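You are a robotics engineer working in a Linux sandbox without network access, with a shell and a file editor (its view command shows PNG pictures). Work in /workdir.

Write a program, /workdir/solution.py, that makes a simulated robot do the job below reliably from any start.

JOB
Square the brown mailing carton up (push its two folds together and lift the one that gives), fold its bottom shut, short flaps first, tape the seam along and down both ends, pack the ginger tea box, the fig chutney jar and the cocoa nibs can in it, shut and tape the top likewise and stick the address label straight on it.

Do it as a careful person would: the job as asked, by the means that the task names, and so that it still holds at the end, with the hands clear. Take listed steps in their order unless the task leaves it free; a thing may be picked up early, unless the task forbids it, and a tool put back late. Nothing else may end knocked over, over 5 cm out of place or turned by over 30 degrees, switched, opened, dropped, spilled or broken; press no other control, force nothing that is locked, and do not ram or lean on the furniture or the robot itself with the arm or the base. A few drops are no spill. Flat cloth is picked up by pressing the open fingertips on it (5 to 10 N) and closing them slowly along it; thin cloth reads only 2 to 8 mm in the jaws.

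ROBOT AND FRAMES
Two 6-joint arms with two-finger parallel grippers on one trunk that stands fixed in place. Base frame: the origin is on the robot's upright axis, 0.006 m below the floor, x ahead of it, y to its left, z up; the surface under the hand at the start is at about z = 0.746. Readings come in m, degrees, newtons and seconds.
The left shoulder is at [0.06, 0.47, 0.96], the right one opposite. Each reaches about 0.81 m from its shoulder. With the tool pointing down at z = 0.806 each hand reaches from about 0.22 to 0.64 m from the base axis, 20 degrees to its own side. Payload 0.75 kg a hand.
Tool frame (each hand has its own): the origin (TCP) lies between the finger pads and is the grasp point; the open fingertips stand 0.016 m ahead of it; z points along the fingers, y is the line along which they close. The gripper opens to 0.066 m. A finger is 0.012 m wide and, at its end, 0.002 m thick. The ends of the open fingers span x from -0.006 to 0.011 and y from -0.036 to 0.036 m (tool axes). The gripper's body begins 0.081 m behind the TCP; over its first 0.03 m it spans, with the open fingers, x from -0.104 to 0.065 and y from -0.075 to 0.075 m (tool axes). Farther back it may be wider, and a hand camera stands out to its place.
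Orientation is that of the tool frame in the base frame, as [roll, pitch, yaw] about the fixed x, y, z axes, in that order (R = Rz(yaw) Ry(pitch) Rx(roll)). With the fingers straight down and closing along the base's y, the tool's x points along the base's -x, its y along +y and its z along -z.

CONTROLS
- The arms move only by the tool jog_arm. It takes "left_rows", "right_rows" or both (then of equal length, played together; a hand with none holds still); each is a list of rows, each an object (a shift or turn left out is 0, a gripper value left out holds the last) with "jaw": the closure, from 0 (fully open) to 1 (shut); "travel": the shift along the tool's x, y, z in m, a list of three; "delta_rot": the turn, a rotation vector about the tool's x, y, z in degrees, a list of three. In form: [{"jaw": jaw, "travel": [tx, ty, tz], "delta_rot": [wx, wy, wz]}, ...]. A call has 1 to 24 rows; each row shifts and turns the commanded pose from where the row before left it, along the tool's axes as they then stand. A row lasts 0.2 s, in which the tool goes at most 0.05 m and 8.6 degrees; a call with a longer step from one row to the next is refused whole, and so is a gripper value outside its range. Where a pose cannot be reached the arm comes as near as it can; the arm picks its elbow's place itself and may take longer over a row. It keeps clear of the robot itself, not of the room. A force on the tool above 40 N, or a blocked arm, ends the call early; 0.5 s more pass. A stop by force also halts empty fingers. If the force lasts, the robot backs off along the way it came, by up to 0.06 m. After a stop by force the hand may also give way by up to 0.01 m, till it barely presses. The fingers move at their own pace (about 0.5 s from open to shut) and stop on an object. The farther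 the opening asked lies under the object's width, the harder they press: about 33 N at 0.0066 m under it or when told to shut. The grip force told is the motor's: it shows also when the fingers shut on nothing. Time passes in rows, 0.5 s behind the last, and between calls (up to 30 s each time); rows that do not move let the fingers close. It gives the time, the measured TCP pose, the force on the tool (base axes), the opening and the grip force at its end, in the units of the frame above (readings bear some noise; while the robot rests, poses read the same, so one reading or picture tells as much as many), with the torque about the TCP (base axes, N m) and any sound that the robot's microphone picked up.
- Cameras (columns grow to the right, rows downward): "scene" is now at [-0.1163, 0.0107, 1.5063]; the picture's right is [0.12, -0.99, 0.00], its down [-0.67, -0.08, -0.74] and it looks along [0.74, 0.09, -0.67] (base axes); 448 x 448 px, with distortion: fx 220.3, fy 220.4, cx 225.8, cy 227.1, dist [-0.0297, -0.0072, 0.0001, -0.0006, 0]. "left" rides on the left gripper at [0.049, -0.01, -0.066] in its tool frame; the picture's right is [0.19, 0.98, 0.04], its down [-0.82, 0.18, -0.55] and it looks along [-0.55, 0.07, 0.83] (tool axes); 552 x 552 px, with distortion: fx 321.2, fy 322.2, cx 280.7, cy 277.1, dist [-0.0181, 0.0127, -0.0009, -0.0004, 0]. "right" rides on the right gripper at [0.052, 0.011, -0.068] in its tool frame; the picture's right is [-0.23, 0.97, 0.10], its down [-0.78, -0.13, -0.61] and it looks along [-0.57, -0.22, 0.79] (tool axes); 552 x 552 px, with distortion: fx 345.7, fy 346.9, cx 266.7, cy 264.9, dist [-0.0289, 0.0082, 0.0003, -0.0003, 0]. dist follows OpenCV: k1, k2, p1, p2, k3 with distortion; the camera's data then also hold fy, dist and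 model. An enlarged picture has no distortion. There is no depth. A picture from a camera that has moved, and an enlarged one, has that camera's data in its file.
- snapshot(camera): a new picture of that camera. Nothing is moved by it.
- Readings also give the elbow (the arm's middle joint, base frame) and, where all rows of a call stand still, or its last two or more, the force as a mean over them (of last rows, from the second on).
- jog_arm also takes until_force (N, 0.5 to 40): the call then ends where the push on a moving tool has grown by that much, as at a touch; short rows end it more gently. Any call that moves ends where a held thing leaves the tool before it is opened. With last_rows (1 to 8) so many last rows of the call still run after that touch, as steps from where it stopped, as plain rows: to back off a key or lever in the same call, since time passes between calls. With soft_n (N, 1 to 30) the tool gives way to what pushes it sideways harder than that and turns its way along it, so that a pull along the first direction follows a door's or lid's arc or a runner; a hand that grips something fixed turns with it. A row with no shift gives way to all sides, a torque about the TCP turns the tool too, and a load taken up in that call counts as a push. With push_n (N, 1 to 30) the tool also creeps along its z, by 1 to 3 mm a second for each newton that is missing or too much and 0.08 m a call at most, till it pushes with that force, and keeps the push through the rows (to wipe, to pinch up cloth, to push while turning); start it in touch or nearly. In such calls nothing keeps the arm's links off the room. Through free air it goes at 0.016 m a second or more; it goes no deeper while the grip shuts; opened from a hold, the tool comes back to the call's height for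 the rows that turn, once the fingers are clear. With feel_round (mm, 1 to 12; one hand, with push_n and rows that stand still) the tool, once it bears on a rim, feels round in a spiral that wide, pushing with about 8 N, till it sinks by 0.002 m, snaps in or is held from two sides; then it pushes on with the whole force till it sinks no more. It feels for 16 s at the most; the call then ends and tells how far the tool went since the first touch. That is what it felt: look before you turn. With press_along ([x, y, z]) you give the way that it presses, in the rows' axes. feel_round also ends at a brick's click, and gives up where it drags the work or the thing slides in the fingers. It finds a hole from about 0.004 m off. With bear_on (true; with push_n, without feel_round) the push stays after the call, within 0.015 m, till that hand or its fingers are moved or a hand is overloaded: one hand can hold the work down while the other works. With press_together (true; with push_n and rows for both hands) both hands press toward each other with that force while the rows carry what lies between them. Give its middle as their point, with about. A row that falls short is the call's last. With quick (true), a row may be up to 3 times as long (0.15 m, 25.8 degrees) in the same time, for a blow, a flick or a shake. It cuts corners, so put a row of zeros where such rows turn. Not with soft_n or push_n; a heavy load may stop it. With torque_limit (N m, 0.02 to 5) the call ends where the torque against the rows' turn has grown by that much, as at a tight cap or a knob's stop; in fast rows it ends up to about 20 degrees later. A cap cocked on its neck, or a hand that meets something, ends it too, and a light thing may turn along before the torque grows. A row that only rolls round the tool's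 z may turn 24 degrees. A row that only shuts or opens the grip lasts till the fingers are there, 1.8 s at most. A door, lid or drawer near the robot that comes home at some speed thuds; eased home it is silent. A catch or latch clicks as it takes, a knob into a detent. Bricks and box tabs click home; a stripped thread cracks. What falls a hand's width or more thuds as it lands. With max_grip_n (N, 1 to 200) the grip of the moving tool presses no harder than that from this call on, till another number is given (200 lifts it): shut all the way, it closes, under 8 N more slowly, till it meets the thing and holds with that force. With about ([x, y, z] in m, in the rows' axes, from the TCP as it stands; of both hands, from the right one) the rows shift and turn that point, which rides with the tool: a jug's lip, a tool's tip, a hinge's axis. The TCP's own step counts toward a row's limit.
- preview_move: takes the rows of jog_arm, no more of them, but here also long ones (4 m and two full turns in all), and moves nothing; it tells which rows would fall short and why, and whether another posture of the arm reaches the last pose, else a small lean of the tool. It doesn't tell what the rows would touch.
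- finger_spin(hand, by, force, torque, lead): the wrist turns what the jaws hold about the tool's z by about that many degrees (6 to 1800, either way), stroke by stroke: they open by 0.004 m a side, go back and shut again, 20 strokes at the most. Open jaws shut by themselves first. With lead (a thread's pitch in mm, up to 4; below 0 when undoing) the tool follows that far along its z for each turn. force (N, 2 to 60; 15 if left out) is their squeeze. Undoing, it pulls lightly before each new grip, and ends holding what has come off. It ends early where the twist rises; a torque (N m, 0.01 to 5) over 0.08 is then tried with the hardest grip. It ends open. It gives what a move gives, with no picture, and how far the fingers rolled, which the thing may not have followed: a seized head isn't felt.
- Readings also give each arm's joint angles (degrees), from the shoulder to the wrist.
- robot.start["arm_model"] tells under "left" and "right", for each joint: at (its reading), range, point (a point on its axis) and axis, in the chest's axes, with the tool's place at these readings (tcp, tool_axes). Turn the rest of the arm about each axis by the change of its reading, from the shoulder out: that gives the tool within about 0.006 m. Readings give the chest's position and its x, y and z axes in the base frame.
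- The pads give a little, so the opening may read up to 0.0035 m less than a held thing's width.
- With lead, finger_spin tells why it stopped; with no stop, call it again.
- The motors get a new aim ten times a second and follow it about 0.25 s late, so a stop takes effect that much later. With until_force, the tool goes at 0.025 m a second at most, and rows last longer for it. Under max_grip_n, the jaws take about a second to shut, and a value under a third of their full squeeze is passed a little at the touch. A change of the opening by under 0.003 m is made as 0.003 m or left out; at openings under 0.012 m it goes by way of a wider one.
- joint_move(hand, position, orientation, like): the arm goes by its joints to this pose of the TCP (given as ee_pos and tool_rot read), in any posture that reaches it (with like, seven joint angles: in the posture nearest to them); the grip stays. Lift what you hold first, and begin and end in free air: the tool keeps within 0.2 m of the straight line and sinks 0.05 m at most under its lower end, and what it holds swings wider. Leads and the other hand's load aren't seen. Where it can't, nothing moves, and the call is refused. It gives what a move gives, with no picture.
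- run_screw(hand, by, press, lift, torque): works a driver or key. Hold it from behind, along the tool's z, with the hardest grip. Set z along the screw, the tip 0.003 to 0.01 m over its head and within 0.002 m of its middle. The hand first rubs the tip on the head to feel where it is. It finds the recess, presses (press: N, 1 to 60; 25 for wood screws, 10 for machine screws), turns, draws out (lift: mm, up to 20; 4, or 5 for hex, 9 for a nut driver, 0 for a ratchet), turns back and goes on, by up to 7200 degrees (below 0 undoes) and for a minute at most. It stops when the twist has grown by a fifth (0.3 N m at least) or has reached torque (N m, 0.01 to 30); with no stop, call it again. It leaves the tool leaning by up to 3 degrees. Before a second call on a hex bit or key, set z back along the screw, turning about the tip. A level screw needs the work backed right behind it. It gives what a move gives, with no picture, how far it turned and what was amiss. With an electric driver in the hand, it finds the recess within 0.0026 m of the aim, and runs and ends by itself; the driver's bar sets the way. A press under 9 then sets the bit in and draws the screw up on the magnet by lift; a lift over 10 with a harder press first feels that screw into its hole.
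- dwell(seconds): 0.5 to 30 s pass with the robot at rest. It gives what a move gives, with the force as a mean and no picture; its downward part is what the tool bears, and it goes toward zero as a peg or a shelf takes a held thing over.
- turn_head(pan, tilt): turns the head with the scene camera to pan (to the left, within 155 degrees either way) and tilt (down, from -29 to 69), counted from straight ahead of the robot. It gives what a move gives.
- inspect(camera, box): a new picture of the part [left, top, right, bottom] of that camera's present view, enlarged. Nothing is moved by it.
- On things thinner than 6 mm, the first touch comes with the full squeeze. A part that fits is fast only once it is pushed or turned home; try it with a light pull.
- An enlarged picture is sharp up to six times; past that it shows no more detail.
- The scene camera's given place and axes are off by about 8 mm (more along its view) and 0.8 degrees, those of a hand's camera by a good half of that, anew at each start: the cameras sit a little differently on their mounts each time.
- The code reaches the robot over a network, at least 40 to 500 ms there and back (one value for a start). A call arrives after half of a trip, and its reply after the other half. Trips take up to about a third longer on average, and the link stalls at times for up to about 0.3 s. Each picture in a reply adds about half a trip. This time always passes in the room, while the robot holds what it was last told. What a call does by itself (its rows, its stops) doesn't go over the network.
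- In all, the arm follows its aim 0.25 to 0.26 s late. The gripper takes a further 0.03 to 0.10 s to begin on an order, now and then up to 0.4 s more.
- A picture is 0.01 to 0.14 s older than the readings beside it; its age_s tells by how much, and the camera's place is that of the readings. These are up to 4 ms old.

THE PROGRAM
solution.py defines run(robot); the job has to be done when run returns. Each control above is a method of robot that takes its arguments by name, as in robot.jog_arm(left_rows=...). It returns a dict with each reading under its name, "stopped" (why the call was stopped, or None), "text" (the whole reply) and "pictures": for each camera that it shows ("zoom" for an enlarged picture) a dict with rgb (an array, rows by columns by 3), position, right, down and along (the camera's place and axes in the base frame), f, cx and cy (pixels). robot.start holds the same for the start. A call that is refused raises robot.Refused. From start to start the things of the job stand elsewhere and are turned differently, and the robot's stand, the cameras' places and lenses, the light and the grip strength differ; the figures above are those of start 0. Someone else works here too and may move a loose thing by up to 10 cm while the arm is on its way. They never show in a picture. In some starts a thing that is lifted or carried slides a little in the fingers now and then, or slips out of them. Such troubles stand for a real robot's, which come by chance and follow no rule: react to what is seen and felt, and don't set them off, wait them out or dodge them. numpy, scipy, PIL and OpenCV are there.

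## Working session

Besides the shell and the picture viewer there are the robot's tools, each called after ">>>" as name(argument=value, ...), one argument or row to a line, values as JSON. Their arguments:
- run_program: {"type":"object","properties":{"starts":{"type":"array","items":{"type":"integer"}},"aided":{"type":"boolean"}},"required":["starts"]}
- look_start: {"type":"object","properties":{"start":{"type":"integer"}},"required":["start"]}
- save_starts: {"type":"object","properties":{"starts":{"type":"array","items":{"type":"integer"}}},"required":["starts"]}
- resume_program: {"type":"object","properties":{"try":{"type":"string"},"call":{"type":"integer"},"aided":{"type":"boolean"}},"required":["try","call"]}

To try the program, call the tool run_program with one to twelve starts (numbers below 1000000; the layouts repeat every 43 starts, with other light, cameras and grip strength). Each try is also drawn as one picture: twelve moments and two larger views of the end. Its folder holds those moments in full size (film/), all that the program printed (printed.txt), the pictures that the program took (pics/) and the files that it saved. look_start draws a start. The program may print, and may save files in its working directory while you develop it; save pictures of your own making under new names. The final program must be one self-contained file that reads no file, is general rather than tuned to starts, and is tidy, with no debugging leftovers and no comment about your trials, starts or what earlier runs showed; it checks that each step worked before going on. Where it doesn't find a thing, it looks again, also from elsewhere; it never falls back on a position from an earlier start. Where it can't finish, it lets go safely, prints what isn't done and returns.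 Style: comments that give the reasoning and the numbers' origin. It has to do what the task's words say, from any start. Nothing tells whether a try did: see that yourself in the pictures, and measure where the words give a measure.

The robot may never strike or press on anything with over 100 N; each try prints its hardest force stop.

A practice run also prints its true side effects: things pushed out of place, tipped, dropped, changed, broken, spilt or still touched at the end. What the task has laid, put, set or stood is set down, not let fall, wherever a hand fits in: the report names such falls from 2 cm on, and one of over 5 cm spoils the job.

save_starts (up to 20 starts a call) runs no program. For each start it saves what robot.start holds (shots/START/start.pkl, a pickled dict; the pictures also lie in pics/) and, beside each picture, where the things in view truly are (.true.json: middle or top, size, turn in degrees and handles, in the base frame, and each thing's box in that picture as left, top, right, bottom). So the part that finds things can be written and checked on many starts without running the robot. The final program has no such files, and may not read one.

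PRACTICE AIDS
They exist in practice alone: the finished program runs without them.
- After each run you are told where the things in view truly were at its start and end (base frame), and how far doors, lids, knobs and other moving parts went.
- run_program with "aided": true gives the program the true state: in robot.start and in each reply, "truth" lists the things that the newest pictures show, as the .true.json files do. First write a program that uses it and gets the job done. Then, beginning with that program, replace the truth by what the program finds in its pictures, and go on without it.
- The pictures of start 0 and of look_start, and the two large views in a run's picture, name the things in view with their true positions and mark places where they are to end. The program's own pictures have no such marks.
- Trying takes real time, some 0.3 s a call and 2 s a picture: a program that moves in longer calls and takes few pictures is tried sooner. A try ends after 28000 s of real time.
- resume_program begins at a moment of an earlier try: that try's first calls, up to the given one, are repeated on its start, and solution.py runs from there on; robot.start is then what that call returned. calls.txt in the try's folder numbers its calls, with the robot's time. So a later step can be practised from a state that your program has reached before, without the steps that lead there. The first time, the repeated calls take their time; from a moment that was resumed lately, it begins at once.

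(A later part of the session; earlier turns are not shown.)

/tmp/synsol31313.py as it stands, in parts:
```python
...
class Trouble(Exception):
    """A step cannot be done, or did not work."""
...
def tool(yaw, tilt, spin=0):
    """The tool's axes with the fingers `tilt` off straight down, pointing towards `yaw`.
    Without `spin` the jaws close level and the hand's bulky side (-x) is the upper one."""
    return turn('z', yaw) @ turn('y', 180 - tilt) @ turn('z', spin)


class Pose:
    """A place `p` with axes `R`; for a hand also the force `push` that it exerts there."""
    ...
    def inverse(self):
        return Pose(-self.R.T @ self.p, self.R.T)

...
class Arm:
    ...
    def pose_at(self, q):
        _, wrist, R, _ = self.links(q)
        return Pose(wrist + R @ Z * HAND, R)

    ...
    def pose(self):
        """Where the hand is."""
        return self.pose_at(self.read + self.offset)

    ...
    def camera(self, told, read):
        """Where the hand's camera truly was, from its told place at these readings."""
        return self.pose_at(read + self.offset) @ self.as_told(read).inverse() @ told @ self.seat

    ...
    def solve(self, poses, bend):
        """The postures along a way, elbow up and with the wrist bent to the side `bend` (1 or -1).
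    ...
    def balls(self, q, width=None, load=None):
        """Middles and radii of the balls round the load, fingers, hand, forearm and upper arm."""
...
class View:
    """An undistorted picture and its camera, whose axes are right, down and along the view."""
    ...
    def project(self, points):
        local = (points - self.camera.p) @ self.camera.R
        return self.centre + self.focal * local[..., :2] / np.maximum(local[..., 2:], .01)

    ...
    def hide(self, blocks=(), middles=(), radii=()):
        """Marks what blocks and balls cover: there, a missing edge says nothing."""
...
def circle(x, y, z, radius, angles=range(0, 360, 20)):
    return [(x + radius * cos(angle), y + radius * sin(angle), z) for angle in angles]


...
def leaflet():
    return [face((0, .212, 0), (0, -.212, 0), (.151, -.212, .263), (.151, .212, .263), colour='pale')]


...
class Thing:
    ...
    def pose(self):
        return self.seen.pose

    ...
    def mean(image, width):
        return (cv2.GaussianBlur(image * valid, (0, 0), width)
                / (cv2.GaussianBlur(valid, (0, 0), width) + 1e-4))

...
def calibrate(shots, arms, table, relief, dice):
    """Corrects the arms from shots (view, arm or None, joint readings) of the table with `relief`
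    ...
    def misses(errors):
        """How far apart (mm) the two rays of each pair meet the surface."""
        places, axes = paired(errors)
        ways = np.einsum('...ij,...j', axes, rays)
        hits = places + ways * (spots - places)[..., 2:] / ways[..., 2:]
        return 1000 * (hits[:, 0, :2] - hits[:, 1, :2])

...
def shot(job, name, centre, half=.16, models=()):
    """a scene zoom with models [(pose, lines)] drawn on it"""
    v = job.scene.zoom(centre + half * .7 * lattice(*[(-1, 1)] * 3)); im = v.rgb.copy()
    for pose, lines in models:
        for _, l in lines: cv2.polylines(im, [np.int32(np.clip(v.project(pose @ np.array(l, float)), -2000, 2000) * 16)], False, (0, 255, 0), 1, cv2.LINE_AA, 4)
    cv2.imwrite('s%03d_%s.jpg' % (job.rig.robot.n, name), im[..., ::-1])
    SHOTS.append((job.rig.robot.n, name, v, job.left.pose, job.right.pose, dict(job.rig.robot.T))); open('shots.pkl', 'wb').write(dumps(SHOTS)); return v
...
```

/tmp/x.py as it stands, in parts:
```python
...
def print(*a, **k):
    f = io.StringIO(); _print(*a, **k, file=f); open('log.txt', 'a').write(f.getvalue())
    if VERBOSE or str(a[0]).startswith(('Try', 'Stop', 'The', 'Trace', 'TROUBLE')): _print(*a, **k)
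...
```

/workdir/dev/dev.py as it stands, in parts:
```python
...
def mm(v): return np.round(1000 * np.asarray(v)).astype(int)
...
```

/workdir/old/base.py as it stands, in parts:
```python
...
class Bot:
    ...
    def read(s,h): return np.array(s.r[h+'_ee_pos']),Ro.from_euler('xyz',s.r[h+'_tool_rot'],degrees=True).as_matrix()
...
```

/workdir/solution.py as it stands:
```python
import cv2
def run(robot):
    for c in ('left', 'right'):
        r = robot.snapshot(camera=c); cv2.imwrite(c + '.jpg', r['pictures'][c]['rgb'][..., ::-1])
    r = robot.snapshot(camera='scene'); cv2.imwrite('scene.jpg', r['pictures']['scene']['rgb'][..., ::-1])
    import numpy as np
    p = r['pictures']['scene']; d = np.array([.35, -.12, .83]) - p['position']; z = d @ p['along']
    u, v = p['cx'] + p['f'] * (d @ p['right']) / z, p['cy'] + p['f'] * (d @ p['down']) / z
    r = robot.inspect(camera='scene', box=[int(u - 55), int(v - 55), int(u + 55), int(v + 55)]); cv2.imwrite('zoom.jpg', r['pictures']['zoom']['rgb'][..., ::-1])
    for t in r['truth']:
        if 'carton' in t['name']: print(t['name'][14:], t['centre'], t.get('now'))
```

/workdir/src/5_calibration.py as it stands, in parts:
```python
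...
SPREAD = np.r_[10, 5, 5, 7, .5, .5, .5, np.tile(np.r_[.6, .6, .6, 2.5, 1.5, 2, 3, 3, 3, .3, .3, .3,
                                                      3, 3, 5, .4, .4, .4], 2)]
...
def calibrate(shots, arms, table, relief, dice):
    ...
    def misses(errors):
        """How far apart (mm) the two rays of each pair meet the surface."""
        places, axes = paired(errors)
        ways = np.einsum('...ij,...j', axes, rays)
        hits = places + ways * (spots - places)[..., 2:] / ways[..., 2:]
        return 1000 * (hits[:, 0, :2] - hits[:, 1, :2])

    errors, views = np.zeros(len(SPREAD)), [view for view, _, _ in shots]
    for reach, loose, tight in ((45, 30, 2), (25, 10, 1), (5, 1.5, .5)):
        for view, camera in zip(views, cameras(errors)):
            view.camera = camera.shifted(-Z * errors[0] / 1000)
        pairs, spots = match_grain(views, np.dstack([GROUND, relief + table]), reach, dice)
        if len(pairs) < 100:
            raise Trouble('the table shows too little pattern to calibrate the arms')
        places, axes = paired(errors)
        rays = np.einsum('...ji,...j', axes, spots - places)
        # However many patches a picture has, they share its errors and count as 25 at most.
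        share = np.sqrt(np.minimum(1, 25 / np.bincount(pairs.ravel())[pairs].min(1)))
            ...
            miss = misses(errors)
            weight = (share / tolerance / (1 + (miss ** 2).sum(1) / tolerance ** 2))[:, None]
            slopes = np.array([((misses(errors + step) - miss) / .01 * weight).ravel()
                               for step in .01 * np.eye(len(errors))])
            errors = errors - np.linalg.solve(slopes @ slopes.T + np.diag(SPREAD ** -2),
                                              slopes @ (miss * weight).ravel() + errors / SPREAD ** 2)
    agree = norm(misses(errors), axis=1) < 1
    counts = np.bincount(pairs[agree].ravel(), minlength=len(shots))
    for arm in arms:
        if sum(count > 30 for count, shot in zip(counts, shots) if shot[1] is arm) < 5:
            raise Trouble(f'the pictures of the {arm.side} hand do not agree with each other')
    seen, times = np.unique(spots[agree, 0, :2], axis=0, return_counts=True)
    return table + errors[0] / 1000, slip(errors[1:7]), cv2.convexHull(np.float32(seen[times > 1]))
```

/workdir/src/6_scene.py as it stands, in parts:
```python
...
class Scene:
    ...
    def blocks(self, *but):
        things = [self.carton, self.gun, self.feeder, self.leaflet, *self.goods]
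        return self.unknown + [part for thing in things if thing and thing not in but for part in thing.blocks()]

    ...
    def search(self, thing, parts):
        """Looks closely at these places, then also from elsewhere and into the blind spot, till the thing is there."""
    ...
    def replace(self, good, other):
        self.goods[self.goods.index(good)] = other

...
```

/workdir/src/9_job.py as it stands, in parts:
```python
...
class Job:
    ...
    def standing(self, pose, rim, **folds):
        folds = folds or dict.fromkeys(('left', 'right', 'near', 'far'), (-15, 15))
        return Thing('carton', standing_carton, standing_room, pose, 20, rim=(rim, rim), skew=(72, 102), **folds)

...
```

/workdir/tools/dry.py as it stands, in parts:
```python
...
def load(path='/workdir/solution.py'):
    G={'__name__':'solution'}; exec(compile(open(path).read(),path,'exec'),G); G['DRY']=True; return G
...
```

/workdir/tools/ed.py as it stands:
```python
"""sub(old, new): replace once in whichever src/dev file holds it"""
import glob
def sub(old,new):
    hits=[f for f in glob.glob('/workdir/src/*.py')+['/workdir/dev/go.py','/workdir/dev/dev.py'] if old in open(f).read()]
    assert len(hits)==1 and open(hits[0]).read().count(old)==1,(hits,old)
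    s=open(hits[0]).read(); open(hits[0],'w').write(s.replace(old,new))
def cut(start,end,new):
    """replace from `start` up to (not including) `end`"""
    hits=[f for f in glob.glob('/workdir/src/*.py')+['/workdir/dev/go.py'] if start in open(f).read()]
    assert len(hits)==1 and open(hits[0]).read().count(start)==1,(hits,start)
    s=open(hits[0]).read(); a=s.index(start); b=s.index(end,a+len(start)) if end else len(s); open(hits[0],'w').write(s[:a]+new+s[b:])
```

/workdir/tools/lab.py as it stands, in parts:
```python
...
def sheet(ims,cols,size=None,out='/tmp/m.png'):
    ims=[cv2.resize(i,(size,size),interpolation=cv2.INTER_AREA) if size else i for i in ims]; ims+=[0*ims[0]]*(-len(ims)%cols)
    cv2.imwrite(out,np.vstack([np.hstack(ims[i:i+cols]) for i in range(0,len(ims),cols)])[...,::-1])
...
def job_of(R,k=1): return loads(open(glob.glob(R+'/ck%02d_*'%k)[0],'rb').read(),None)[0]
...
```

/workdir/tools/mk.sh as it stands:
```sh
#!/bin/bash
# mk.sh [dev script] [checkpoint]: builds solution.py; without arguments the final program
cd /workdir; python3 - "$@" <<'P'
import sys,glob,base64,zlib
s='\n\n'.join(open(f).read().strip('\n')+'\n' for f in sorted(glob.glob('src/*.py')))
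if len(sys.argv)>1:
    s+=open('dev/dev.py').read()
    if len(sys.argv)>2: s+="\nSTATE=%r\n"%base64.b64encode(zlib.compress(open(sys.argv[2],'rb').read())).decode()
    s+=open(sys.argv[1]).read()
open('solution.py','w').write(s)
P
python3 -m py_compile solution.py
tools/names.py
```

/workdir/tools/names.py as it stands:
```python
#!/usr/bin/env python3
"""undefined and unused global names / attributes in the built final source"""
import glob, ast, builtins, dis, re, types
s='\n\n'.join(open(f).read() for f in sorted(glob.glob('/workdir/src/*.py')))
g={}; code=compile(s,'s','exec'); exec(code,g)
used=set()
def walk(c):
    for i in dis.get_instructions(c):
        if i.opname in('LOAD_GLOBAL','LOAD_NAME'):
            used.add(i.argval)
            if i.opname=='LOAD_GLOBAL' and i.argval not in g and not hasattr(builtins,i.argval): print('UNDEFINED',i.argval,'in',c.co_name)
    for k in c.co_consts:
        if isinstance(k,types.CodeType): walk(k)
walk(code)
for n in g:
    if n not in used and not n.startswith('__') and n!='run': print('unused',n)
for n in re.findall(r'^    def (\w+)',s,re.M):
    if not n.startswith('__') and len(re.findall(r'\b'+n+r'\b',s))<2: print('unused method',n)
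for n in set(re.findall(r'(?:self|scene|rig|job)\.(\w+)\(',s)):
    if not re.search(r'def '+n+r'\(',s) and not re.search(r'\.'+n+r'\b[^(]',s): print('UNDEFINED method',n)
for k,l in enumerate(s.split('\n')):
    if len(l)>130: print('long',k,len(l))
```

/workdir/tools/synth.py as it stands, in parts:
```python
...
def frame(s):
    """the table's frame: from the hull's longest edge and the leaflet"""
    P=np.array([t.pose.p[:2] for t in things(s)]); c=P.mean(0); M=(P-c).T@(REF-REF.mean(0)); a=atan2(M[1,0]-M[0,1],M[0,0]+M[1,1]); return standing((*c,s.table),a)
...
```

```bash
cd /workdir; cat tools/lab.py | head -40; cat tools/lb.py; ls tools; ls runs/128_start171/pics | head -80 | tr '\n' ' '; cat runs/128_start171/pics/020_zoom.json 2>/dev/null | head -c 900; sed -n 1,58p runs/128_start171/calls.txt | awk '{printf "%s:%s ", $1,$4}'
```

```text
import sys,time,pickle; sys.path.insert(0,'/workdir/tools'); import dry
globals().update({k:v for k,v in dry.load().items() if k[:2]!='__' and k!='print'})
ALL='16 2 43 44 89 90 91 92 93 51 9 96 97 55'.split()
def cal(st):
    z,p,R,off=pickle.load(open(f'/tmp/cal{st}.pkl','rb')); return z,Pose(p,R)
def zoom(D,fix,P,r):
    w=View(D['scene'],fix); u,v=w.project(P); h=w.focal*r/((P-w.camera.p)@w.camera.R[:,2]); return View(dry.synth(D,[u-h,v-h,u+h,v+h]),fix)
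def sheet(ims,cols,size=None,out='/tmp/m.png'):
    ims=[cv2.resize(i,(size,size),interpolation=cv2.INTER_AREA) if size else i for i in ims]; ims+=[0*ims[0]]*(-len(ims)%cols)
    cv2.imwrite(out,np.vstack([np.hstack(ims[i:i+cols]) for i in range(0,len(ims),cols)])[...,::-1])
def plane(view,F,half,n=448,tick=.02):
    a=np.linspace(-half,half,n); G=np.stack([*np.meshgrid(a,-a),np.zeros((n,n))],-1)
    im=cv2.remap(view.rgb,view.project(F@G).astype(np.float32),None,1)
    for x in np.arange(-20,21)*tick:
        for y in np.arange(-20,21)*tick: cv2.circle(im,(round((x+half)/2/half*(n-1)),round((half-y)/2/half*(n-1))),3 if x==y==0 else 1,(0,255,0),-1)
    return im
def why(a,way,blocks=None,other=None,**bulk):
    out=[]
    for bend in(1,-1):
        q,m=a.solve(way,bend); span=norm(a.links(q)[1]-a.shoulder.p,axis=1); mo=q-a.offset; tl=np.minimum(mo-JOINT_LOW,JOINT_HIGH-mo); i,j=np.unravel_index(tl.argmin(),tl.shape); c=a.clearance(q,BODY if blocks is None else blocks,other,**bulk)
        out.append((min(m,c.min()),f'bend{bend:+d} span {span.max():.3f}@{span.argmax()} joint{j+1} left {tl.min():.0f}@{i} q5 {np.abs(q[:,4]).min():.0f}@{np.abs(q[:,4]).argmin()} leap {np.abs(np.diff(q,axis=0)).max(initial=0):.0f} clear {c.min():.3f}@{c.argmin()}'))
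    return max(out)[1]
import glob,json,re
def view_at(R,n,seat=None):
    calls=[int(l.split()[0]) for l in open(R+'/calls.txt') if l.split()[-1]=='inspect']; f=sorted(glob.glob(R+'/pics/*_zoom.png'),key=lambda f:int(f.split('/')[-1].split('_')[0]))
    assert len(calls)==len(f),(len(calls),len(f)); f=f[calls.index(n)]; d=json.load(open(f[:-3]+'json')); d['rgb']=cv2.imread(f)[...,::-1].copy(); v=View(d)
    if seat: v.camera=v.camera@seat
    return v
def job_of(R,k=1): return loads(open(glob.glob(R+'/ck%02d_*'%k)[0],'rb').read(),None)[0]
def topview(s,balls=None,marks=(),extra=(),title='',S=420):
    im=np.full((int(.85*S),int(1.6*S),3),255,np.uint8)
    def px(p): p=np.asarray(p); return np.int32(np.stack([(.6-p[...,1])*S,(.85-p[...,0])*S],-1))
    cv2.fillConvexPoly(im,px(s.top[:,0]),(235,225,200))
    if balls is not None:
        for b in balls:
            h=max(0,b[2]-s.table-.07)
            if h<=b[3]: cv2.circle(im,px(b),max(1,int(S*np.sqrt(b[3]**2-h*h))),(170,220,255),-1)
    def bl(B,c):
        for pose,half in B: cv2.polylines(im,[cv2.convexHull(px(pose@(lattice(*[(-1,1)]*3)*half)))],True,c,1)
    bl(BASE,(0,0,0)); bl(extra,(0,160,0))
#!/usr/bin/env python3
# lb.py run first last [side]: the hands' logged places in the base frame
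import sys,glob; sys.path.insert(0,'/workdir/tools')
from lab import *
R='/workdir/runs/'+sys.argv[1]; job,n,T,k=loads(open(sorted(glob.glob(R+'/ck01*.pkl'))[0],'rb').read(),None)
for n,side,motors,read,slide,push,q,w,force in pickle.load(open(R+'/log.pkl','rb')):
    a=getattr(job,side); q=q+a.offset
    if int(sys.argv[2])<=n<=int(sys.argv[3]) and side.startswith(''.join(sys.argv[4:])): print(n,side[0],np.round(read).astype(int),np.round(1000*(a.pose_at(q)@TIP)).astype(int),'off',np.round(1000*(a.pose_at(read+a.offset)@TIP-a.pose_at(q)@TIP)).astype(int),'P',np.round(push).astype(int),'F',np.round(force).astype(int))
dry.py
dryall.sh
ed.py
ends.py
jr.py
lab.py
last.sh
lb.py
left.py
lg.py
lgf.py
mk.sh
mkck.py
mont.py
names.py
plans.py
rips.py
seam.py
syn.sh
synth.py
tl.sh
x.sh
000_left.json 000_left.png 000_right.json 000_right.png 000_scene.json 000_scene.png 007_scene.json 007_scene.png 008_zoom.json 008_zoom.png 009_zoom.json 009_zoom.png 010_zoom.json 010_zoom.png 011_zoom.json 011_zoom.png 012_zoom.json 012_zoom.png 013_zoom.json 013_zoom.png 014_zoom.json 014_zoom.png 015_zoom.json 015_zoom.png 019_zoom.json 019_zoom.png 022_zoom.json 022_zoom.png 026_zoom.json 026_zoom.png 029_zoom.json 029_zoom.png 033_zoom.json 033_zoom.png 037_zoom.json 037_zoom.png 043_zoom.json 043_zoom.png 049_zoom.json 049_zoom.png 053_zoom.json 053_zoom.png 056_zoom.json 056_zoom.png 058_zoom.json 058_zoom.png 061_zoom.json 061_zoom.png 065_zoom.json 065_zoom.png 069_zoom.json 069_zoom.png 074_zoom.json 074_zoom.png 076_zoom.json 076_zoom.png 077_zoom.json 077_zoom.png 078_zoom.json 078_zoom.png 079_zoom.json 079_zoom.png 080_zoom.json 080_zoom.png 081_zoom.json 081_zoom.png 082_zoom.json 082_zoom.png 084_zoom.json 084_zoom.png 085_zoom.json 085_zoom.png 086_zoom.json 086_zoom.png 087_zoom.json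 087_zoom.png 088_zoom.json 088_zoom.png 089_zoom.json 089_zoom.png 1:joint_move 2:jog_arm 3:joint_move 4:jog_arm 5:turn_head 6:snapshot 7:inspect 8:inspect 9:inspect 10:inspect 11:inspect 12:inspect 13:inspect 14:inspect 15:jog_arm 16:jog_arm 17:inspect 18:jog_arm 19:inspect 20:jog_arm 21:jog_arm 22:inspect 23:jog_arm 24:inspect 25:jog_arm 26:jog_arm 27:inspect 28:jog_arm 29:jog_arm 30:inspect 31:jog_arm 32:jog_arm 33:jog_arm 34:inspect 35:jog_arm 36:jog_arm 37:jog_arm 38:inspect 39:jog_arm 40:jog_arm 41:inspect 42:jog_arm 43:inspect 44:jog_arm 45:inspect 46:jog_arm 47:inspect 48:jog_arm 49:jog_arm 50:inspect 51:jog_arm 52:jog_arm 53:inspect 54:jog_arm 55:jog_arm 56:jog_arm 57:inspect 58:inspect 
```

```bash
cd /workdir; python3 - <<'P'
import glob,re,numpy as np
for r in sorted(glob.glob('runs/1[012][0-9]_start*/log.txt')):
    e=[]
    for l in open(r):
        m=re.search(r'look (tea_box|can|jar)\(hand\) q(0\.[789]\d).* err \[ *(-?\d+) +(-?\d+)\]',l)
        if m: e.append(np.hypot(int(m[3]),int(m[4])))
    if e and np.sort(e)[-2:][0]>7: print(r, np.round(e).astype(int))
print(len(glob.glob('runs/1[012][0-9]_start*/ck00*')))
P
```

```text
runs/103_start101/log.txt [ 9 13  6  4  3  4  4  3 12  8  4  3  4]
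runs/103_start89/log.txt [9 4 5 1 8 4 7 4 6 7 7 9]
runs/103_start92/log.txt [ 7 10  2  1  1  3  2  3 14  7  2]
runs/103_start94/log.txt [ 8  5  5  9  4  6 17 15 16 19 13 10]
runs/103_start95/log.txt [ 6  4  7  5  6  2  5  4 17 15  4  7  6  5  6  2]
runs/103_start97/log.txt [19  2 14 13  3  1  3  4  4  3  3  2  4  5  5  5  2  2  2]
runs/103_start98/log.txt [ 8 11  8  8 11  9 15 11 11 11  8]
runs/105_start140/log.txt [1 2 2 8 2 3 1 1 2 8 3 1 1 1]
runs/105_start141/log.txt [ 5  8  5  4  6  6 10  8  6  6  6]
runs/105_start142/log.txt [3 7 4 3 3 3 4 7 3 4 4 6 7]
runs/108_start130/log.txt [ 6  4  7  9  8 10  5  7  9  9  8]
runs/108_start131/log.txt [5 5 3 7 4 6 1 4 3 7]
runs/108_start134/log.txt [8 4 7 1 4 5 3]
runs/108_start138/log.txt [ 4  2  3  4  5  4  3  7 12  1  4  8  4  4  4  4]
runs/110_start174/log.txt [13 14 12 13 13 14]
runs/110_start175/log.txt [3 4 4 4 4 1 9 4 6 4 4 7 6 9]
runs/110_start180/log.txt [ 5  4  7 12  4  6  7  6 10 10 13]
runs/111_start173/log.txt [ 7  7  7  6  6  6  6  9  6  9  6  6 18  7 11  9  9  8  9 10]
runs/111_start181/log.txt [ 4  5  3  4  4  4  6  8  6  6  6  7 10  8  3  3  5  3  2  4  4  2  3  3]
runs/111_start182/log.txt [6 4 5 6 5 6 5 5 7 7 6 5 9 5 7 7 6 5]
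runs/111_start184/log.txt [ 7  5 10  9  7  9 10 10 10 12 16  9  9 10  9 10 10 10]
runs/111_start185/log.txt [4 4 8 2 2 2 2 1 5 4 8 3 1 2 2 4 8 8 8 7]
runs/113_start216/log.txt [ 6  6  6  6  6  8  8  8  7  9 18  7  9  9  8 10  8  7]
runs/113_start221/log.txt [ 4  5  6  4  4 10  6  4  3  5  5 13  6  6  4  4  6  5  6]
runs/113_start223/log.txt [ 4  4  4  3  6  6 10  3  3  5  5 10  5  9 10  9 11 10  9]
runs/113_start225/log.txt [7 6 5 6 7 5 5 5 5 5 5 5 5 9 5 5 6 7 6 6 4]
runs/113_start228/log.txt [4 4 7 3 1 4 3 2 4 4 7 0 2 1 3 6 6 7 8 8]
runs/114_start21/log.txt [ 2  2  2  2  2  5  1  1  1  1  4  4 22  4 20  2  1  4  1  1  6  6]
runs/114_start27/log.txt [ 7 10  5  4  4  6  4  5  5  3  3  2  4  7  5  7  5  8  5  4  5  6  6]
runs/121_start67/log.txt [4 9 5 4 6 4 4 5 2 6 4 4 4 1 1 6 7 6 6 4 3 2]
runs/121_start68/log.txt [1 1 4 1 4 1 1 1 9 2 2 1 2 7 0 1 9 4 4 3 3]
runs/127_start171/log.txt [ 4  1  1 16 23 26 24  1  1  1]
runs/127_start198/log.txt [ 1  8  1  1  1  1  2  1  1  1  1 15  2 15  1  6  1  2]
runs/128_start171/log.txt [ 2  4  2 17 21 24 21  2  1  1  1]
runs/128_start174/log.txt [4 2 6 5 5 8 4 4 8 8 9 8 7 9 8]
runs/128_start214/log.txt [ 6  7  6  8 14  5  6  5  6  6  6  6  4  5  6  5  6  5]
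runs/128_start221/log.txt [4 3 2 9 7 3 3 6 8 8 4 3 5 4]
runs/128_start223/log.txt [ 5  5 13  5  6 11 12 16  5  8 10 10 12 11 12]
runs/128_start227/log.txt [ 6  6  8  5  5 11  8  8  6 11 12  8  9  7  6]
runs/128_start240/log.txt [ 2  1  3  1  2  1  4  7  5  4  4  4 10  3  7  5  4]
61
```

```bash
cd /workdir; cat > tools/recal.py <<'E'
import sys; sys.path.insert(0,'/workdir/tools')
from lab import *
import lab
G=calibrate.__globals__
def inputs(run):
    R='/workdir/runs/'+run; job=job_of(R,0); n0=int(glob.glob(R+'/ck00_*')[0].split('_')[-1][:-4])
    L=pickle.load(open(R+'/log.pkl','rb')); arms=[Arm('left'),Arm('right')]
    calls=[int(l.split()[0]) for l in open(R+'/calls.txt') if l.split()[-1]=='inspect']; f=sorted(glob.glob(R+'/pics/*_zoom.png'),key=lambda f:int(f.split('/')[-1].split('_')[0]))
    heads=[int(l.split()[0]) for l in open(R+'/calls.txt') if l.split()[-1]=='turn_head']
    shots=[]; scenes=[]
    for n,p in zip(calls,f):
        if n>n0: break
        if n<heads[-1]: continue
        d=json.load(open(p[:-3]+'json')); d['rgb']=cv2.imread(p)[...,::-1].copy(); v=View(d)
        for a in arms: a.read=[e[3] for e in L if e[1]==a.side and e[0]<=n][-1]
        if v.camera.p[2]>1.4:
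            for a in arms:
                m,r=a.balls(a.read,load=NOTHING); v.hide(BASE,m[0],r)
            scenes.append(v)
        else:
            a=min(arms,key=lambda a:norm(a.pose.p-v.camera.p)); v.camera=a.camera(v.camera,a.read); m,r=a.balls(a.read,load=NOTHING); v.hide((),m[0],r); shots.append((v,a,a.read))
    txt=open(R+'/log.txt').read().split('== 0')[0]
    q,x,y,yaw=max(tuple(map(float,m)) for m in re.findall(r'look flat_carton q(\S+) \((\S+) (\S+) (\S+)\)',txt)[-3:])
    _,lx,ly,lyaw=map(float,re.findall(r'look leaflet q(\S+) \((\S+) (\S+) (\S+)\)',txt)[-1])
    for v in scenes[2:5]: v.hide(job.scene.leaflet.blocks(standing((lx,ly,.742),lyaw)))
    u,w,_=(standing((x,y,.742),yaw).inverse()@np.dstack([GROUND,0*GROUND[...,0]])).transpose(2,0,1)
    relief=ramp(u,(-END,WIDTH-END,WIDTH+END),(.0075,.0128,.0128),0,0)*(abs(w)<TUBE)
    return [(v,None,None) for v in scenes[2:5]]+shots,arms,relief,job
def traced(shots,arms,relief,seed=0,fn=None):
    out={}
    def prof(frame,ev,arg):
        if ev=='return' and frame.f_code.co_name=='calibrate': out.update(frame.f_locals)
    mg=G['match_grain']; rounds=[]
    def m(*a): r=mg(*a); rounds.append(r); return r
    G['match_grain']=m; sys.setprofile(prof)
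    try: out['result']=(fn or calibrate)(shots,arms,.742,relief,np.random.default_rng(seed))
    except Trouble as t: out['trouble']=t
    finally: sys.setprofile(None); G['match_grain']=mg
    return SimpleNamespace(**out,rounds=rounds)
if __name__=='__main__':
    for run in sys.argv[1:]:
        shots,arms,relief,job=inputs(run); t=time.time(); o=traced(shots,arms,relief)
        print(run,'%.0fs'%(time.time()-t),''.join(s[1].side[0] if s[1] else 's' for s in shots),o.counts)
        print('   all',np.bincount(o.pairs.ravel(),minlength=len(shots)),[np.bincount(p.ravel(),minlength=len(shots)) for p,_ in o.rounds[:2]])
        for a,b in zip(arms,job.rig.arms): print('  ',a.side,np.round(a.offset,1),'run',np.round(b.offset,1))
        print('   sigma',np.round(o.errors/SPREAD,1))
E
OMP_NUM_THREADS=1 python3 tools/recal.py 128_start171 128_start174
```

```text
Traceback (most recent call last):
  File "/workdir/tools/recal.py", line 4, in <module>
    G=calibrate.__globals__
      ^^^^^^^^^
NameError: name 'calibrate' is not defined
```

```bash
cd /workdir; tools/mk.sh dev/go.py; OMP_NUM_THREADS=1 python3 tools/recal.py 128_start171 128_start174
```

```text
128_start171 12s ssslllllllrrrrrrr [ 84 478 445 102 139  75  99 124 139 107 461 303 351 452 133 423 323]
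   all [126 613 518 154 172 127 209 158 191 188 545 474 412 559 180 473 451] [array([ 90, 362, 298,  92,  97,  23, 117,  99,  51,  84, 341, 334, 198, 354, 114, 231, 253]), array([204, 648, 497, 209, 154, 157, 239, 178, 195, 219, 541, 456, 375, 587, 211, 449, 495])]
   left [ 0.1  0.1  0.  -6.4  0.4 -5. ] run [ 0.   0.2  0.  -6.4  0.4 -5. ]
   right [ 0.3  0.4 -0.3 -1.7 -0.4  5. ] run [ 0.4  0.4 -0.3 -1.7 -0.4  5. ]
   sigma [-1.1  1.4 -0.7  2.3 -1.6  1.6 -0.9  0.1  0.2  0.1 -2.6  0.2 -2.5 -0.1  0.1  0.8 -0.6  0.6  0.  -0.6  0.1 -0.  -0.3  1.3  0.4  0.5  0.7 -0.4 -0.7 -0.3  2.5 -0.7  0.9
 -0.  -0.4 -1.2  0.3 -0.5 -0.6  0.5 -0.2 -0.1  0.7]
128_start174 13s ssslllllllrrrrrrr [500 691 499 359 291 458 349 110 301 279 611 528 285 557 208 400 472]
   all [558 768 532 424 327 505 384 133 351 330 680 579 316 617 264 414 558] [array([355, 581, 379, 341, 166, 307, 219,  90, 147, 229, 397, 393, 237, 408, 193, 325, 283]), array([533, 764, 531, 382, 309, 510, 332, 128, 318, 279, 631, 516, 294, 582, 264, 410, 541])]
   left [ 0.2  0.7 -0.1 -2.6 -1.  -0.1] run [ 0.2  0.6 -0.1 -2.6 -1.  -0.1]
   right [ 0.1  0.1 -0.2 -2.1  1.9  2.3] run [ 0.1  0.1 -0.2 -2.1  1.9  2.3]
   sigma [ 0.7  0.8  1.7  1.9 -0.   0.5  1.   0.3  1.1 -0.2 -1.  -0.7 -0.1  0.1  0.4  0.7 -0.4 -2.1  0.2  0.1 -1.9 -1.9  0.1 -0.2 -0.3  0.2  0.2 -0.4 -0.8  1.3  1.2  0.4  0.
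  0.3 -0.3 -0.4  0.1 -1.   0.2 -0.8 -0.1 -0.6 -0. ]
```

```bash
cd /workdir; cat > /tmp/a.py <<'E'
import sys; sys.path.insert(0,'/workdir/tools')
from recal import *
shots,arms,relief,job=inputs('128_start171'); o=traced(shots,arms,relief)
miss=o.misses(o.errors); kind=np.array([s[1].side[0] if s[1] else 's' for s in shots])
for a,b in ('ll','ls','lr','rr','rs'):
    m=((kind[o.pairs[:,0]]==a)&(kind[o.pairs[:,1]]==b))|((kind[o.pairs[:,0]]==b)&(kind[o.pairs[:,1]]==a))
    print(a,b,m.sum(),np.round(np.percentile(norm(miss[m],axis=1),(25,50,75,90)),2) if m.any() else '')
ims=[]
for i in [0,1]+list(range(3,10))+[10,13,16]:
    v=shots[i][0]; im=v.rgb.copy()
    for (p,s,m) in zip(o.pairs,o.spots,miss):
        for k in (0,1):
            if p[k]==i:
                c=np.int32(v.project(s[k])); good=norm(m)<1
                cv2.circle(im,tuple(c+np.random.randint(-3,4,2)),3,{'l':(0,255,0),'s':(255,255,0),'r':(0,255,255)}[kind[p[1-k]]] if good else (0,0,255),-1)
    ims.append(im)
sheet(ims,4,380)
E
OMP_NUM_THREADS=1 python3 /tmp/a.py
```

```text
l l 598 [0.37 0.66 1.25 2.04]
l s 2 [0.98 1.92 2.85 3.41]
l r 1 [5.93 5.93 5.93 5.93]
r r 919 [0.34 0.62 0.94 1.53]
r s 1255 [0.27 0.48 0.88 1.61]
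```

View /tmp/m.png

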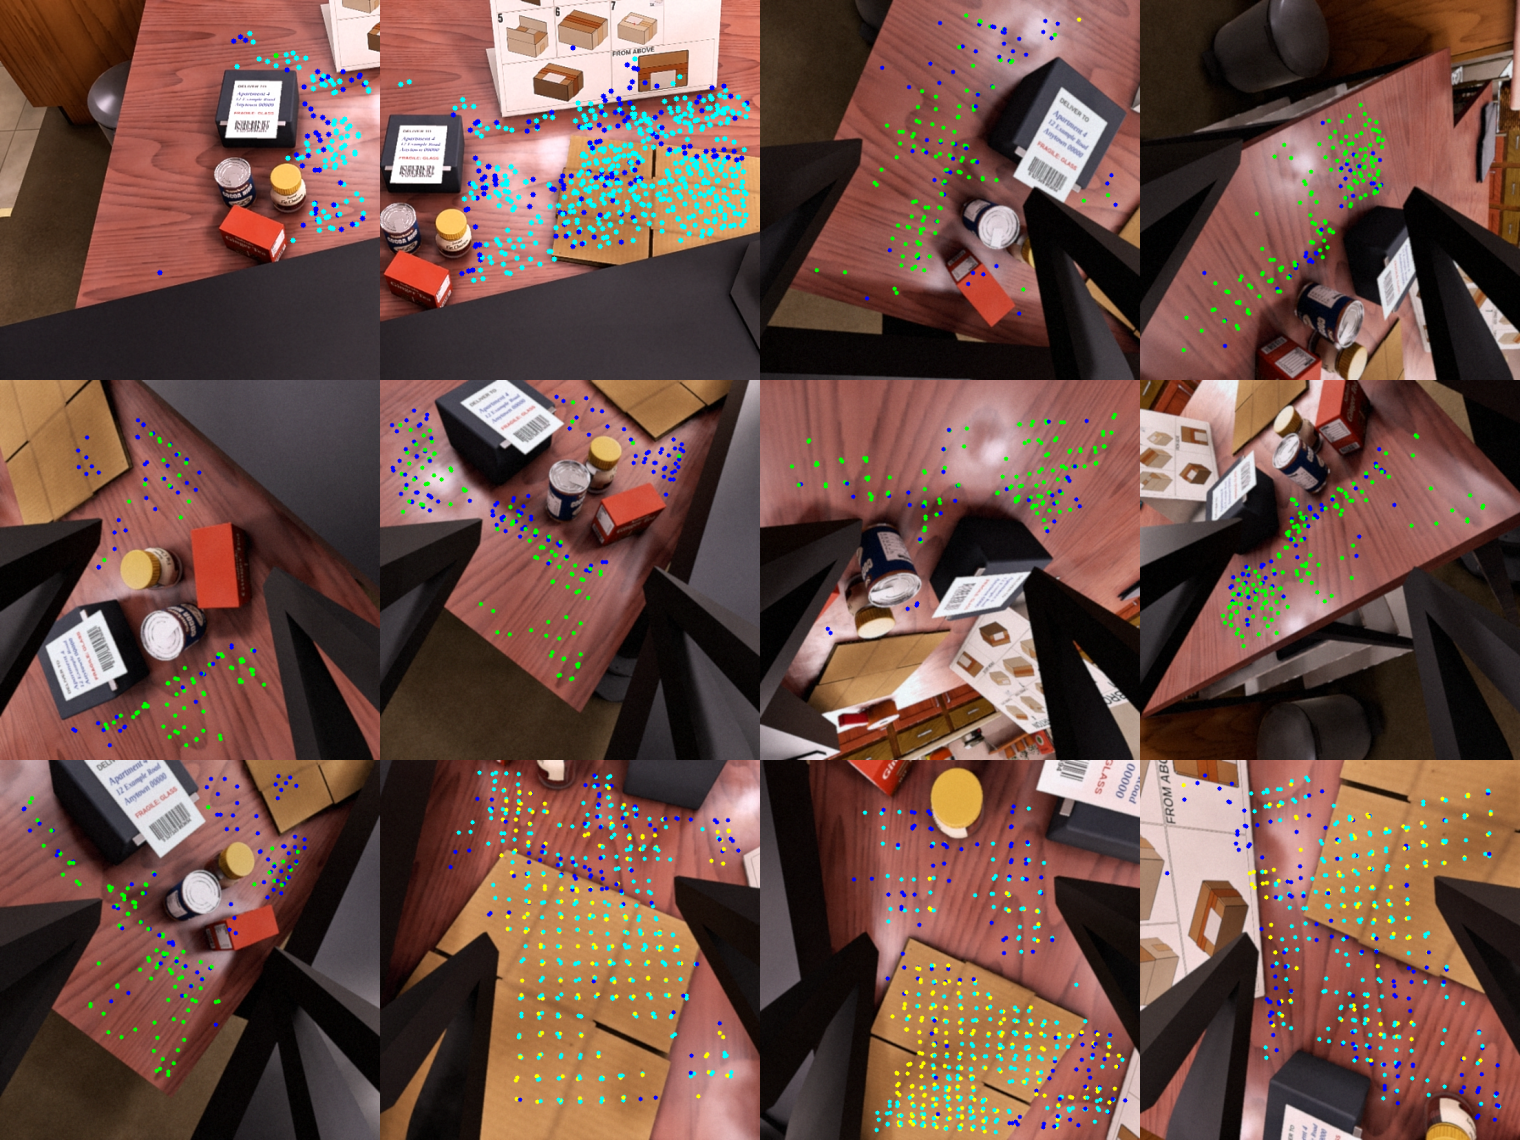

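```bash
cd /workdir; cat > /tmp/a.py <<'E'
import sys; sys.path.insert(0,'/workdir/tools')
from recal import *
for run in sys.argv[1:]:
  shots,arms,relief,job=inputs(run); o=traced(shots,arms,relief)
  kind=np.array([s[1].side[0] if s[1] else 's' for s in shots])
  for pairs,spots in o.rounds:
    for a,b in ('ll','ls','lr','rr','rs'):
        m1=(kind[pairs[:,0]]==a)&(kind[pairs[:,1]]==b); m2=(kind[pairs[:,0]]==b)&(kind[pairs[:,1]]==a)&~m1
        d=1000*np.vstack([(spots[m1,0]-spots[m1,1]),(spots[m2,1]-spots[m2,0])])[:,:2]
        print(a+b,len(d),np.round(np.percentile(d,(25,50,75),axis=0).T,0).tolist() if len(d) else '',end=' | ')
    print()
E
OMP_NUM_THREADS=1 python3 /tmp/a.py 128_start171 128_start174
```

```text
ll 253 [[-26.0, 1.0, 24.0], [-21.0, -3.0, 14.0]] | ls 25 [[4.0, 14.0, 19.0], [-24.0, -18.0, 1.0]] | lr 32 [[-31.0, -20.0, 10.0], [-38.0, -31.0, 9.0]] | rr 534 [[-25.0, -1.0, 25.0], [-16.0, -2.0, 15.0]] | rs 725 [[-20.0, -1.0, 12.0], [-26.0, -17.0, -1.0]] | 
ll 579 [[-0.0, -0.0, 0.0], [-1.0, 0.0, 1.0]] | ls 98 [[-20.0, -18.0, -17.0], [-23.0, -21.0, -19.0]] | lr 95 [[-24.0, -23.0, -20.0], [-19.0, -16.0, -14.0]] | rr 884 [[-0.0, 0.0, 0.0], [-1.0, -0.0, 0.0]] | rs 1251 [[-1.0, 0.0, 1.0], [-0.0, 0.0, 1.0]] | 
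ll 598 [[-0.0, 0.0, 0.0], [-1.0, 0.0, 1.0]] | ls 2 [[-3.0, -3.0, -2.0], [-3.0, -3.0, -3.0]] | lr 1 [[-4.0, -4.0, -4.0], [3.0, 3.0, 3.0]] | rr 919 [[-0.0, -0.0, 0.0], [-0.0, 0.0, 0.0]] | rs 1255 [[-0.0, 0.0, 0.0], [-0.0, -0.0, 0.0]] | 
ll 491 [[-9.0, 1.0, 10.0], [-10.0, -2.0, 9.0]] | ls 331 [[-19.0, -11.0, -4.0], [-12.0, -3.0, 4.0]] | lr 186 [[-27.0, 12.0, 19.0], [7.0, 12.0, 22.0]] | rr 533 [[-16.0, -4.0, 15.0], [-13.0, 0.0, 11.0]] | rs 984 [[-26.0, -18.0, -12.0], [1.0, 10.0, 20.0]] | 
ll 718 [[-0.0, 0.0, 0.0], [-0.0, 0.0, 0.0]] | ls 526 [[-0.0, -0.0, 0.0], [-0.0, -0.0, 0.0]] | lr 296 [[-0.0, -0.0, 0.0], [0.0, 0.0, 0.0]] | rr 820 [[-0.0, 0.0, 0.0], [-0.0, -0.0, 0.0]] | rs 1302 [[-0.0, -0.0, 0.0], [-0.0, -0.0, 0.0]] | 
ll 782 [[-0.0, -0.0, 0.0], [-0.0, 0.0, 0.0]] | ls 541 [[-0.0, -0.0, 0.0], [-0.0, -0.0, 0.0]] | lr 349 [[-0.0, -0.0, 0.0], [-0.0, 0.0, 0.0]] | rr 881 [[-0.0, 0.0, 0.0], [-0.0, 0.0, 0.0]] | rs 1317 [[-0.0, -0.0, 0.0], [-0.0, 0.0, 0.0]] | 
```

```bash
cd /workdir; cat > /tmp/a.py <<'E'
import sys; sys.path.insert(0,'/workdir/tools')
from recal import *
src=open('/workdir/src/5_calibration.py').read()
for rounds in ('((45, 30, 2), (35, 30, 1), (5, 1.5, .5))','((45, 60, 4), (45, 60, 1), (5, 1.5, .5))'):
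  exec(src.replace('((45, 30, 2), (25, 10, 1), (5, 1.5, .5))',rounds),G)
  for run in sys.argv[1:]:
    shots,arms,relief,job=inputs(run); o=traced(shots,arms,relief,fn=G['calibrate'])
    kind=np.array([s[1].side[0] if s[1] else 's' for s in shots])
    for pairs,spots in o.rounds:
      for a,b in ('ll','ls','lr','rr','rs'):
        m1=(kind[pairs[:,0]]==a)&(kind[pairs[:,1]]==b); m2=(kind[pairs[:,0]]==b)&(kind[pairs[:,1]]==a)&~m1
        d=1000*np.vstack([(spots[m1,0]-spots[m1,1]),(spots[m2,1]-spots[m2,0])])[:,:2]
        print(a+b,len(d),np.round(np.percentile(d,(25,50,75),axis=0).T,0).astype(int).tolist() if len(d) else '',end=' | ')
      print()
    e=np.round(o.errors/SPREAD,1); print(e[:7],e[7:25],e[25:],o.counts,sep='\n')
E
OMP_NUM_THREADS=1 python3 /tmp/a.py 128_start171
```

```text
ll 253 [[-26, 1, 24], [-21, -3, 14]] | ls 25 [[4, 14, 19], [-24, -18, 1]] | lr 32 [[-31, -20, 10], [-38, -31, 9]] | rr 534 [[-25, -1, 25], [-16, -2, 15]] | rs 725 [[-20, -1, 12], [-26, -17, -1]] | 
ll 550 [[0, 0, 0], [-1, 0, 1]] | ls 250 [[-30, -23, -19], [-26, -21, -15]] | lr 283 [[-31, -26, -24], [-19, -16, -13]] | rr 911 [[0, 0, 0], [0, 0, 1]] | rs 1206 [[-1, 0, 1], [-1, 0, 0]] | 
ll 558 [[0, 0, 0], [-1, 0, 1]] | ls 375 [[0, 0, 0], [-1, 0, 0]] | lr 418 [[0, 0, 0], [-1, 0, 0]] | rr 898 [[0, 0, 0], [0, 0, 1]] | rs 1235 [[0, 0, 0], [0, 0, 0]] | 
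[-1.   2.1 -0.6  2.5 -1.6  1.8 -1.1]
[ 2.3 -0.2  0.2 -2.6  0.2 -2.5  0.8  1.9  0.7 -0.9  0.8  1.2 -0.6  0.2 -0.1 -0.2  1.2  0.3]
[ 0.6  0.6 -0.3 -0.7 -0.3  2.5 -1.4 -0.5  0.2 -0.5 -1.1  0.3 -0.4 -0.6  0.6 -0.1 -0.1  0.7]
[258 545 426 203 153 314 137 159 154 132 442 257 291 519 173 389 342]
ll 253 [[-26, 1, 24], [-21, -3, 14]] | ls 25 [[4, 14, 19], [-24, -18, 1]] | lr 32 [[-31, -20, 10], [-38, -31, 9]] | rr 534 [[-25, -1, 25], [-16, -2, 15]] | rs 725 [[-20, -1, 12], [-26, -17, -1]] | 
ll 551 [[-1, 0, 1], [-1, 0, 1]] | ls 242 [[-30, -24, -20], [-26, -22, -15]] | lr 240 [[-32, -27, -24], [-18, -15, -12]] | rr 900 [[0, 0, 0], [-1, 0, 1]] | rs 1257 [[-1, 0, 1], [-1, 0, 1]] | 
ll 569 [[0, 0, 0], [-1, 0, 1]] | ls 378 [[0, 0, 0], [-1, 0, 0]] | lr 383 [[0, 0, 0], [-1, -1, 0]] | rr 906 [[0, 0, 0], [-1, 0, 0]] | rs 1225 [[0, 0, 0], [0, 0, 0]] | 
[-1.   2.  -0.5  2.5 -1.6  1.8 -1.1]
[ 2.3 -0.3  0.2 -2.6  0.2 -2.5  0.8  1.8  0.7 -0.8  0.8  1.2 -0.6  0.2 -0.  -0.2  1.2  0.3]
[ 0.6  0.6 -0.3 -0.7 -0.3  2.5 -1.4 -0.4  0.2 -0.5 -1.   0.3 -0.5 -0.6  0.6 -0.1 -0.1  0.7]
[253 537 428 212 160 303 121 161 165 125 438 246 295 501 187 391 347]
```

```bash
cd /workdir; python3 - <<'P'
exec(open('tools/ed.py').read())
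sub('''    for reach, loose, tight in ((45, 30, 2), (25, 10, 1), (5, 1.5, .5)):
''','''    # The first round may only bring each hand's own pictures together, so the second looks as far.
    for reach, loose, tight in ((45, 30, 2), (45, 40, 1.5), (20, 10, 1), (5, 1.5, .5)):
''')
sub('''    for arm in arms:
        if sum(count > 30 for count, shot in zip(counts, shots) if shot[1] is arm) < 5:
            raise Trouble(f'the pictures of the {arm.side} hand do not agree with each other')
''','''    for arm in arms:
        own = np.array([shot[1] is arm for shot in shots])
        if (counts[own] > 30).sum() < 5 or (own[pairs[agree]].sum(1) == 1).sum() < 40:
            raise Trouble(f'the pictures of the {arm.side} hand do not agree with the others')
''')
P
tools/mk.sh dev/go.py; cat > /tmp/b.py <<'E'
import sys; sys.path.insert(0,'/workdir/tools')
from recal import *
for run in sys.argv[1:]:
  try:
    shots,arms,relief,job=inputs(run); t=time.time(); o=traced(shots,arms,relief); s=''
    for a,b in zip(arms,job.rig.arms):
        own=np.array([x[1] is a for x in shots]); q=b.solve([Pose((.35,-.1 if a.side=='left' else -.3,.8),tool(0,20))],1)[0][0]-b.offset
        s+=' %s links %d own5 %d diff %s'%(a.side,(own[o.pairs[o.agree]].sum(1)==1).sum(),np.sort(o.counts[own])[-5],mm(a.pose_at(q+a.offset).p-b.pose_at(q+b.offset).p))
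    print(run,'%.0fs'%(time.time()-t),s,'agree %.2f'%o.agree.mean(),getattr(o,'trouble',''),flush=True); np.save('/tmp/err_%s.npy'%run,o.errors)
  except Exception as e: print(run,'ERR',repr(e),flush=True)
E
ls -d runs/1[012][0-9]_start*/ck00* | cut -d/ -f2 | tac > /tmp/runs.txt; (OMP_NUM_THREADS=1 python3 /tmp/b.py $(awk 'NR%2' /tmp/runs.txt) > /tmp/b1.txt 2>&1 &); (OMP_NUM_THREADS=1 python3 /tmp/b.py $(awk 'NR%2==0' /tmp/runs.txt) > /tmp/b2.txt 2>&1 &); sleep 560; cat /tmp/b1.txt /tmp/b2.txt
```

```text
128_start240 18s  left links 446 own5 117 diff [0 0 0] right links 837 own5 221 diff [0 0 0] agree 0.60 
128_start237 19s  left links 798 own5 259 diff [0 0 0] right links 1910 own5 477 diff [0 0 0] agree 0.93 
128_start223 20s  left links 790 own5 276 diff [0 0 0] right links 1577 own5 474 diff [0 0 0] agree 0.74 
128_start220 19s  left links 933 own5 307 diff [0 0 0] right links 1540 own5 383 diff [0 0 0] agree 0.84 
128_start174 20s  left links 798 own5 280 diff [0 0 0] right links 1453 own5 401 diff [0 0 0] agree 0.90 
127_start214 19s  left links 681 own5 226 diff [0 0 0] right links 1659 own5 465 diff [0 0 0] agree 0.86 
127_start198 20s  left links 762 own5 302 diff [0 0 0] right links 1597 own5 453 diff [0 0 0] agree 0.90 
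127_start171 19s  left links 495 own5 153 diff [20 14  1] right links 1138 own5 304 diff [-2 -4  1] agree 0.70 
125_start42 20s  left links 570 own5 200 diff [0 0 0] right links 1472 own5 538 diff [0 0 0] agree 0.83 
125_start40 22s  left links 1605 own5 372 diff [0 0 0] right links 2317 own5 537 diff [0 0 0] agree 0.88 
121_start71 19s  left links 787 own5 114 diff [0 0 0] right links 1342 own5 175 diff [0 0 0] agree 0.51 
121_start69 18s  left links 955 own5 414 diff [0 0 0] right links 1558 own5 451 diff [0 0 0] agree 0.91 
121_start67 21s  left links 1460 own5 447 diff [0 0 0] right links 2232 own5 670 diff [0 0 0] agree 0.84 
121_start65 19s  left links 795 own5 285 diff [0 0 0] right links 1763 own5 481 diff [0 0 0] agree 0.92 
121_start63 20s  left links 1167 own5 290 diff [0 0 0] right links 1898 own5 515 diff [0 0 0] agree 0.87 
116_start22 16s  left links 456 own5 128 diff [0 0 0] right links 1457 own5 375 diff [0 0 0] agree 0.89 
114_start28 ERR IndexError('list index out of range')
114_start26 ERR IndexError('list index out of range')
114_start24 ERR IndexError('list index out of range')
114_start22 ERR IndexError('list index out of range')
114_start20 ERR IndexError('list index out of range')
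113_start233 ERR IndexError('list index out of range')
113_start228 ERR IndexError('list index out of range')
113_start223 ERR IndexError('list index out of range')
113_start221 ERR IndexError('list index out of range')
113_start216 ERR IndexError('list index out of range')
111_start190 ERR IndexError('list index out of range')
111_start187 ERR IndexError('list index out of range')
111_start185 ERR IndexError('list index out of range')
111_start182 ERR IndexError('list index out of range')
111_start173 ERR IndexError('list index out of range')
128_start238 20s  left links 692 own5 234 diff [0 0 0] right links 2079 own5 628 diff [0 0 0] agree 0.91 
128_start227 20s  left links 910 own5 262 diff [0 0 0] right links 1600 own5 449 diff [0 0 0] agree 0.81 
128_start221 18s  left links 800 own5 288 diff [0 0 0] right links 1517 own5 392 diff [0 0 0] agree 0.89 
128_start214 19s  left links 695 own5 235 diff [0 0 0] right links 1661 own5 405 diff [0 0 0] agree 0.87 
128_start171 18s  left links 506 own5 153 diff [19 14  3] right links 1153 own5 297 diff [-2 -5  1] agree 0.71 
127_start213 19s  left links 1355 own5 393 diff [0 0 0] right links 1757 own5 285 diff [0 0 0] agree 0.91 
127_start174 19s  left links 790 own5 279 diff [0 0 0] right links 1486 own5 425 diff [0 0 0] agree 0.90 
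127_start170 20s  left links 1484 own5 381 diff [0 0 0] right links 1787 own5 258 diff [0 0 0] agree 0.91 
125_start41 21s  left links 1422 own5 336 diff [0 0 0] right links 1949 own5 310 diff [0 0 0] agree 0.91 
121_start72 20s  left links 1431 own5 304 diff [0 0 0] right links 1890 own5 433 diff [0 0 0] agree 0.90 
121_start70 20s  left links 1408 own5 302 diff [0 0 0] right links 2123 own5 499 diff [0 0 0] agree 0.88 
121_start68 17s  left links 494 own5 216 diff [0 0 0] right links 899 own5 254 diff [0 0 0] agree 0.88 
121_start66 17s  left links 632 own5 189 diff [0 0 0] right links 1779 own5 448 diff [0 0 0] agree 0.91 
121_start64 21s  left links 1504 own5 475 diff [0 0 0] right links 2357 own5 605 diff [0 0 0] agree 0.89 
116_start25 17s  left links 511 own5 206 diff [0 0 0] right links 1005 own5 306 diff [0 0 0] agree 0.86 
114_start29 ERR IndexError('list index out of range')
114_start27 ERR IndexError('list index out of range')
114_start25 ERR IndexError('list index out of range')
114_start23 ERR IndexError('list index out of range')
114_start21 ERR IndexError('list index out of range')
113_start234 ERR IndexError('list index out of range')
113_start231 ERR IndexError('list index out of range')
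113_start225 ERR IndexError('list index out of range')
113_start222 ERR IndexError('list index out of range')
113_start219 ERR IndexError('list index out of range')
111_start191 ERR IndexError('list index out of range')
111_start188 ERR IndexError('list index out of range')
111_start186 ERR IndexError('list index out of range')
111_start184 ERR IndexError('list index out of range')
111_start181 ERR IndexError('list index out of range')
```

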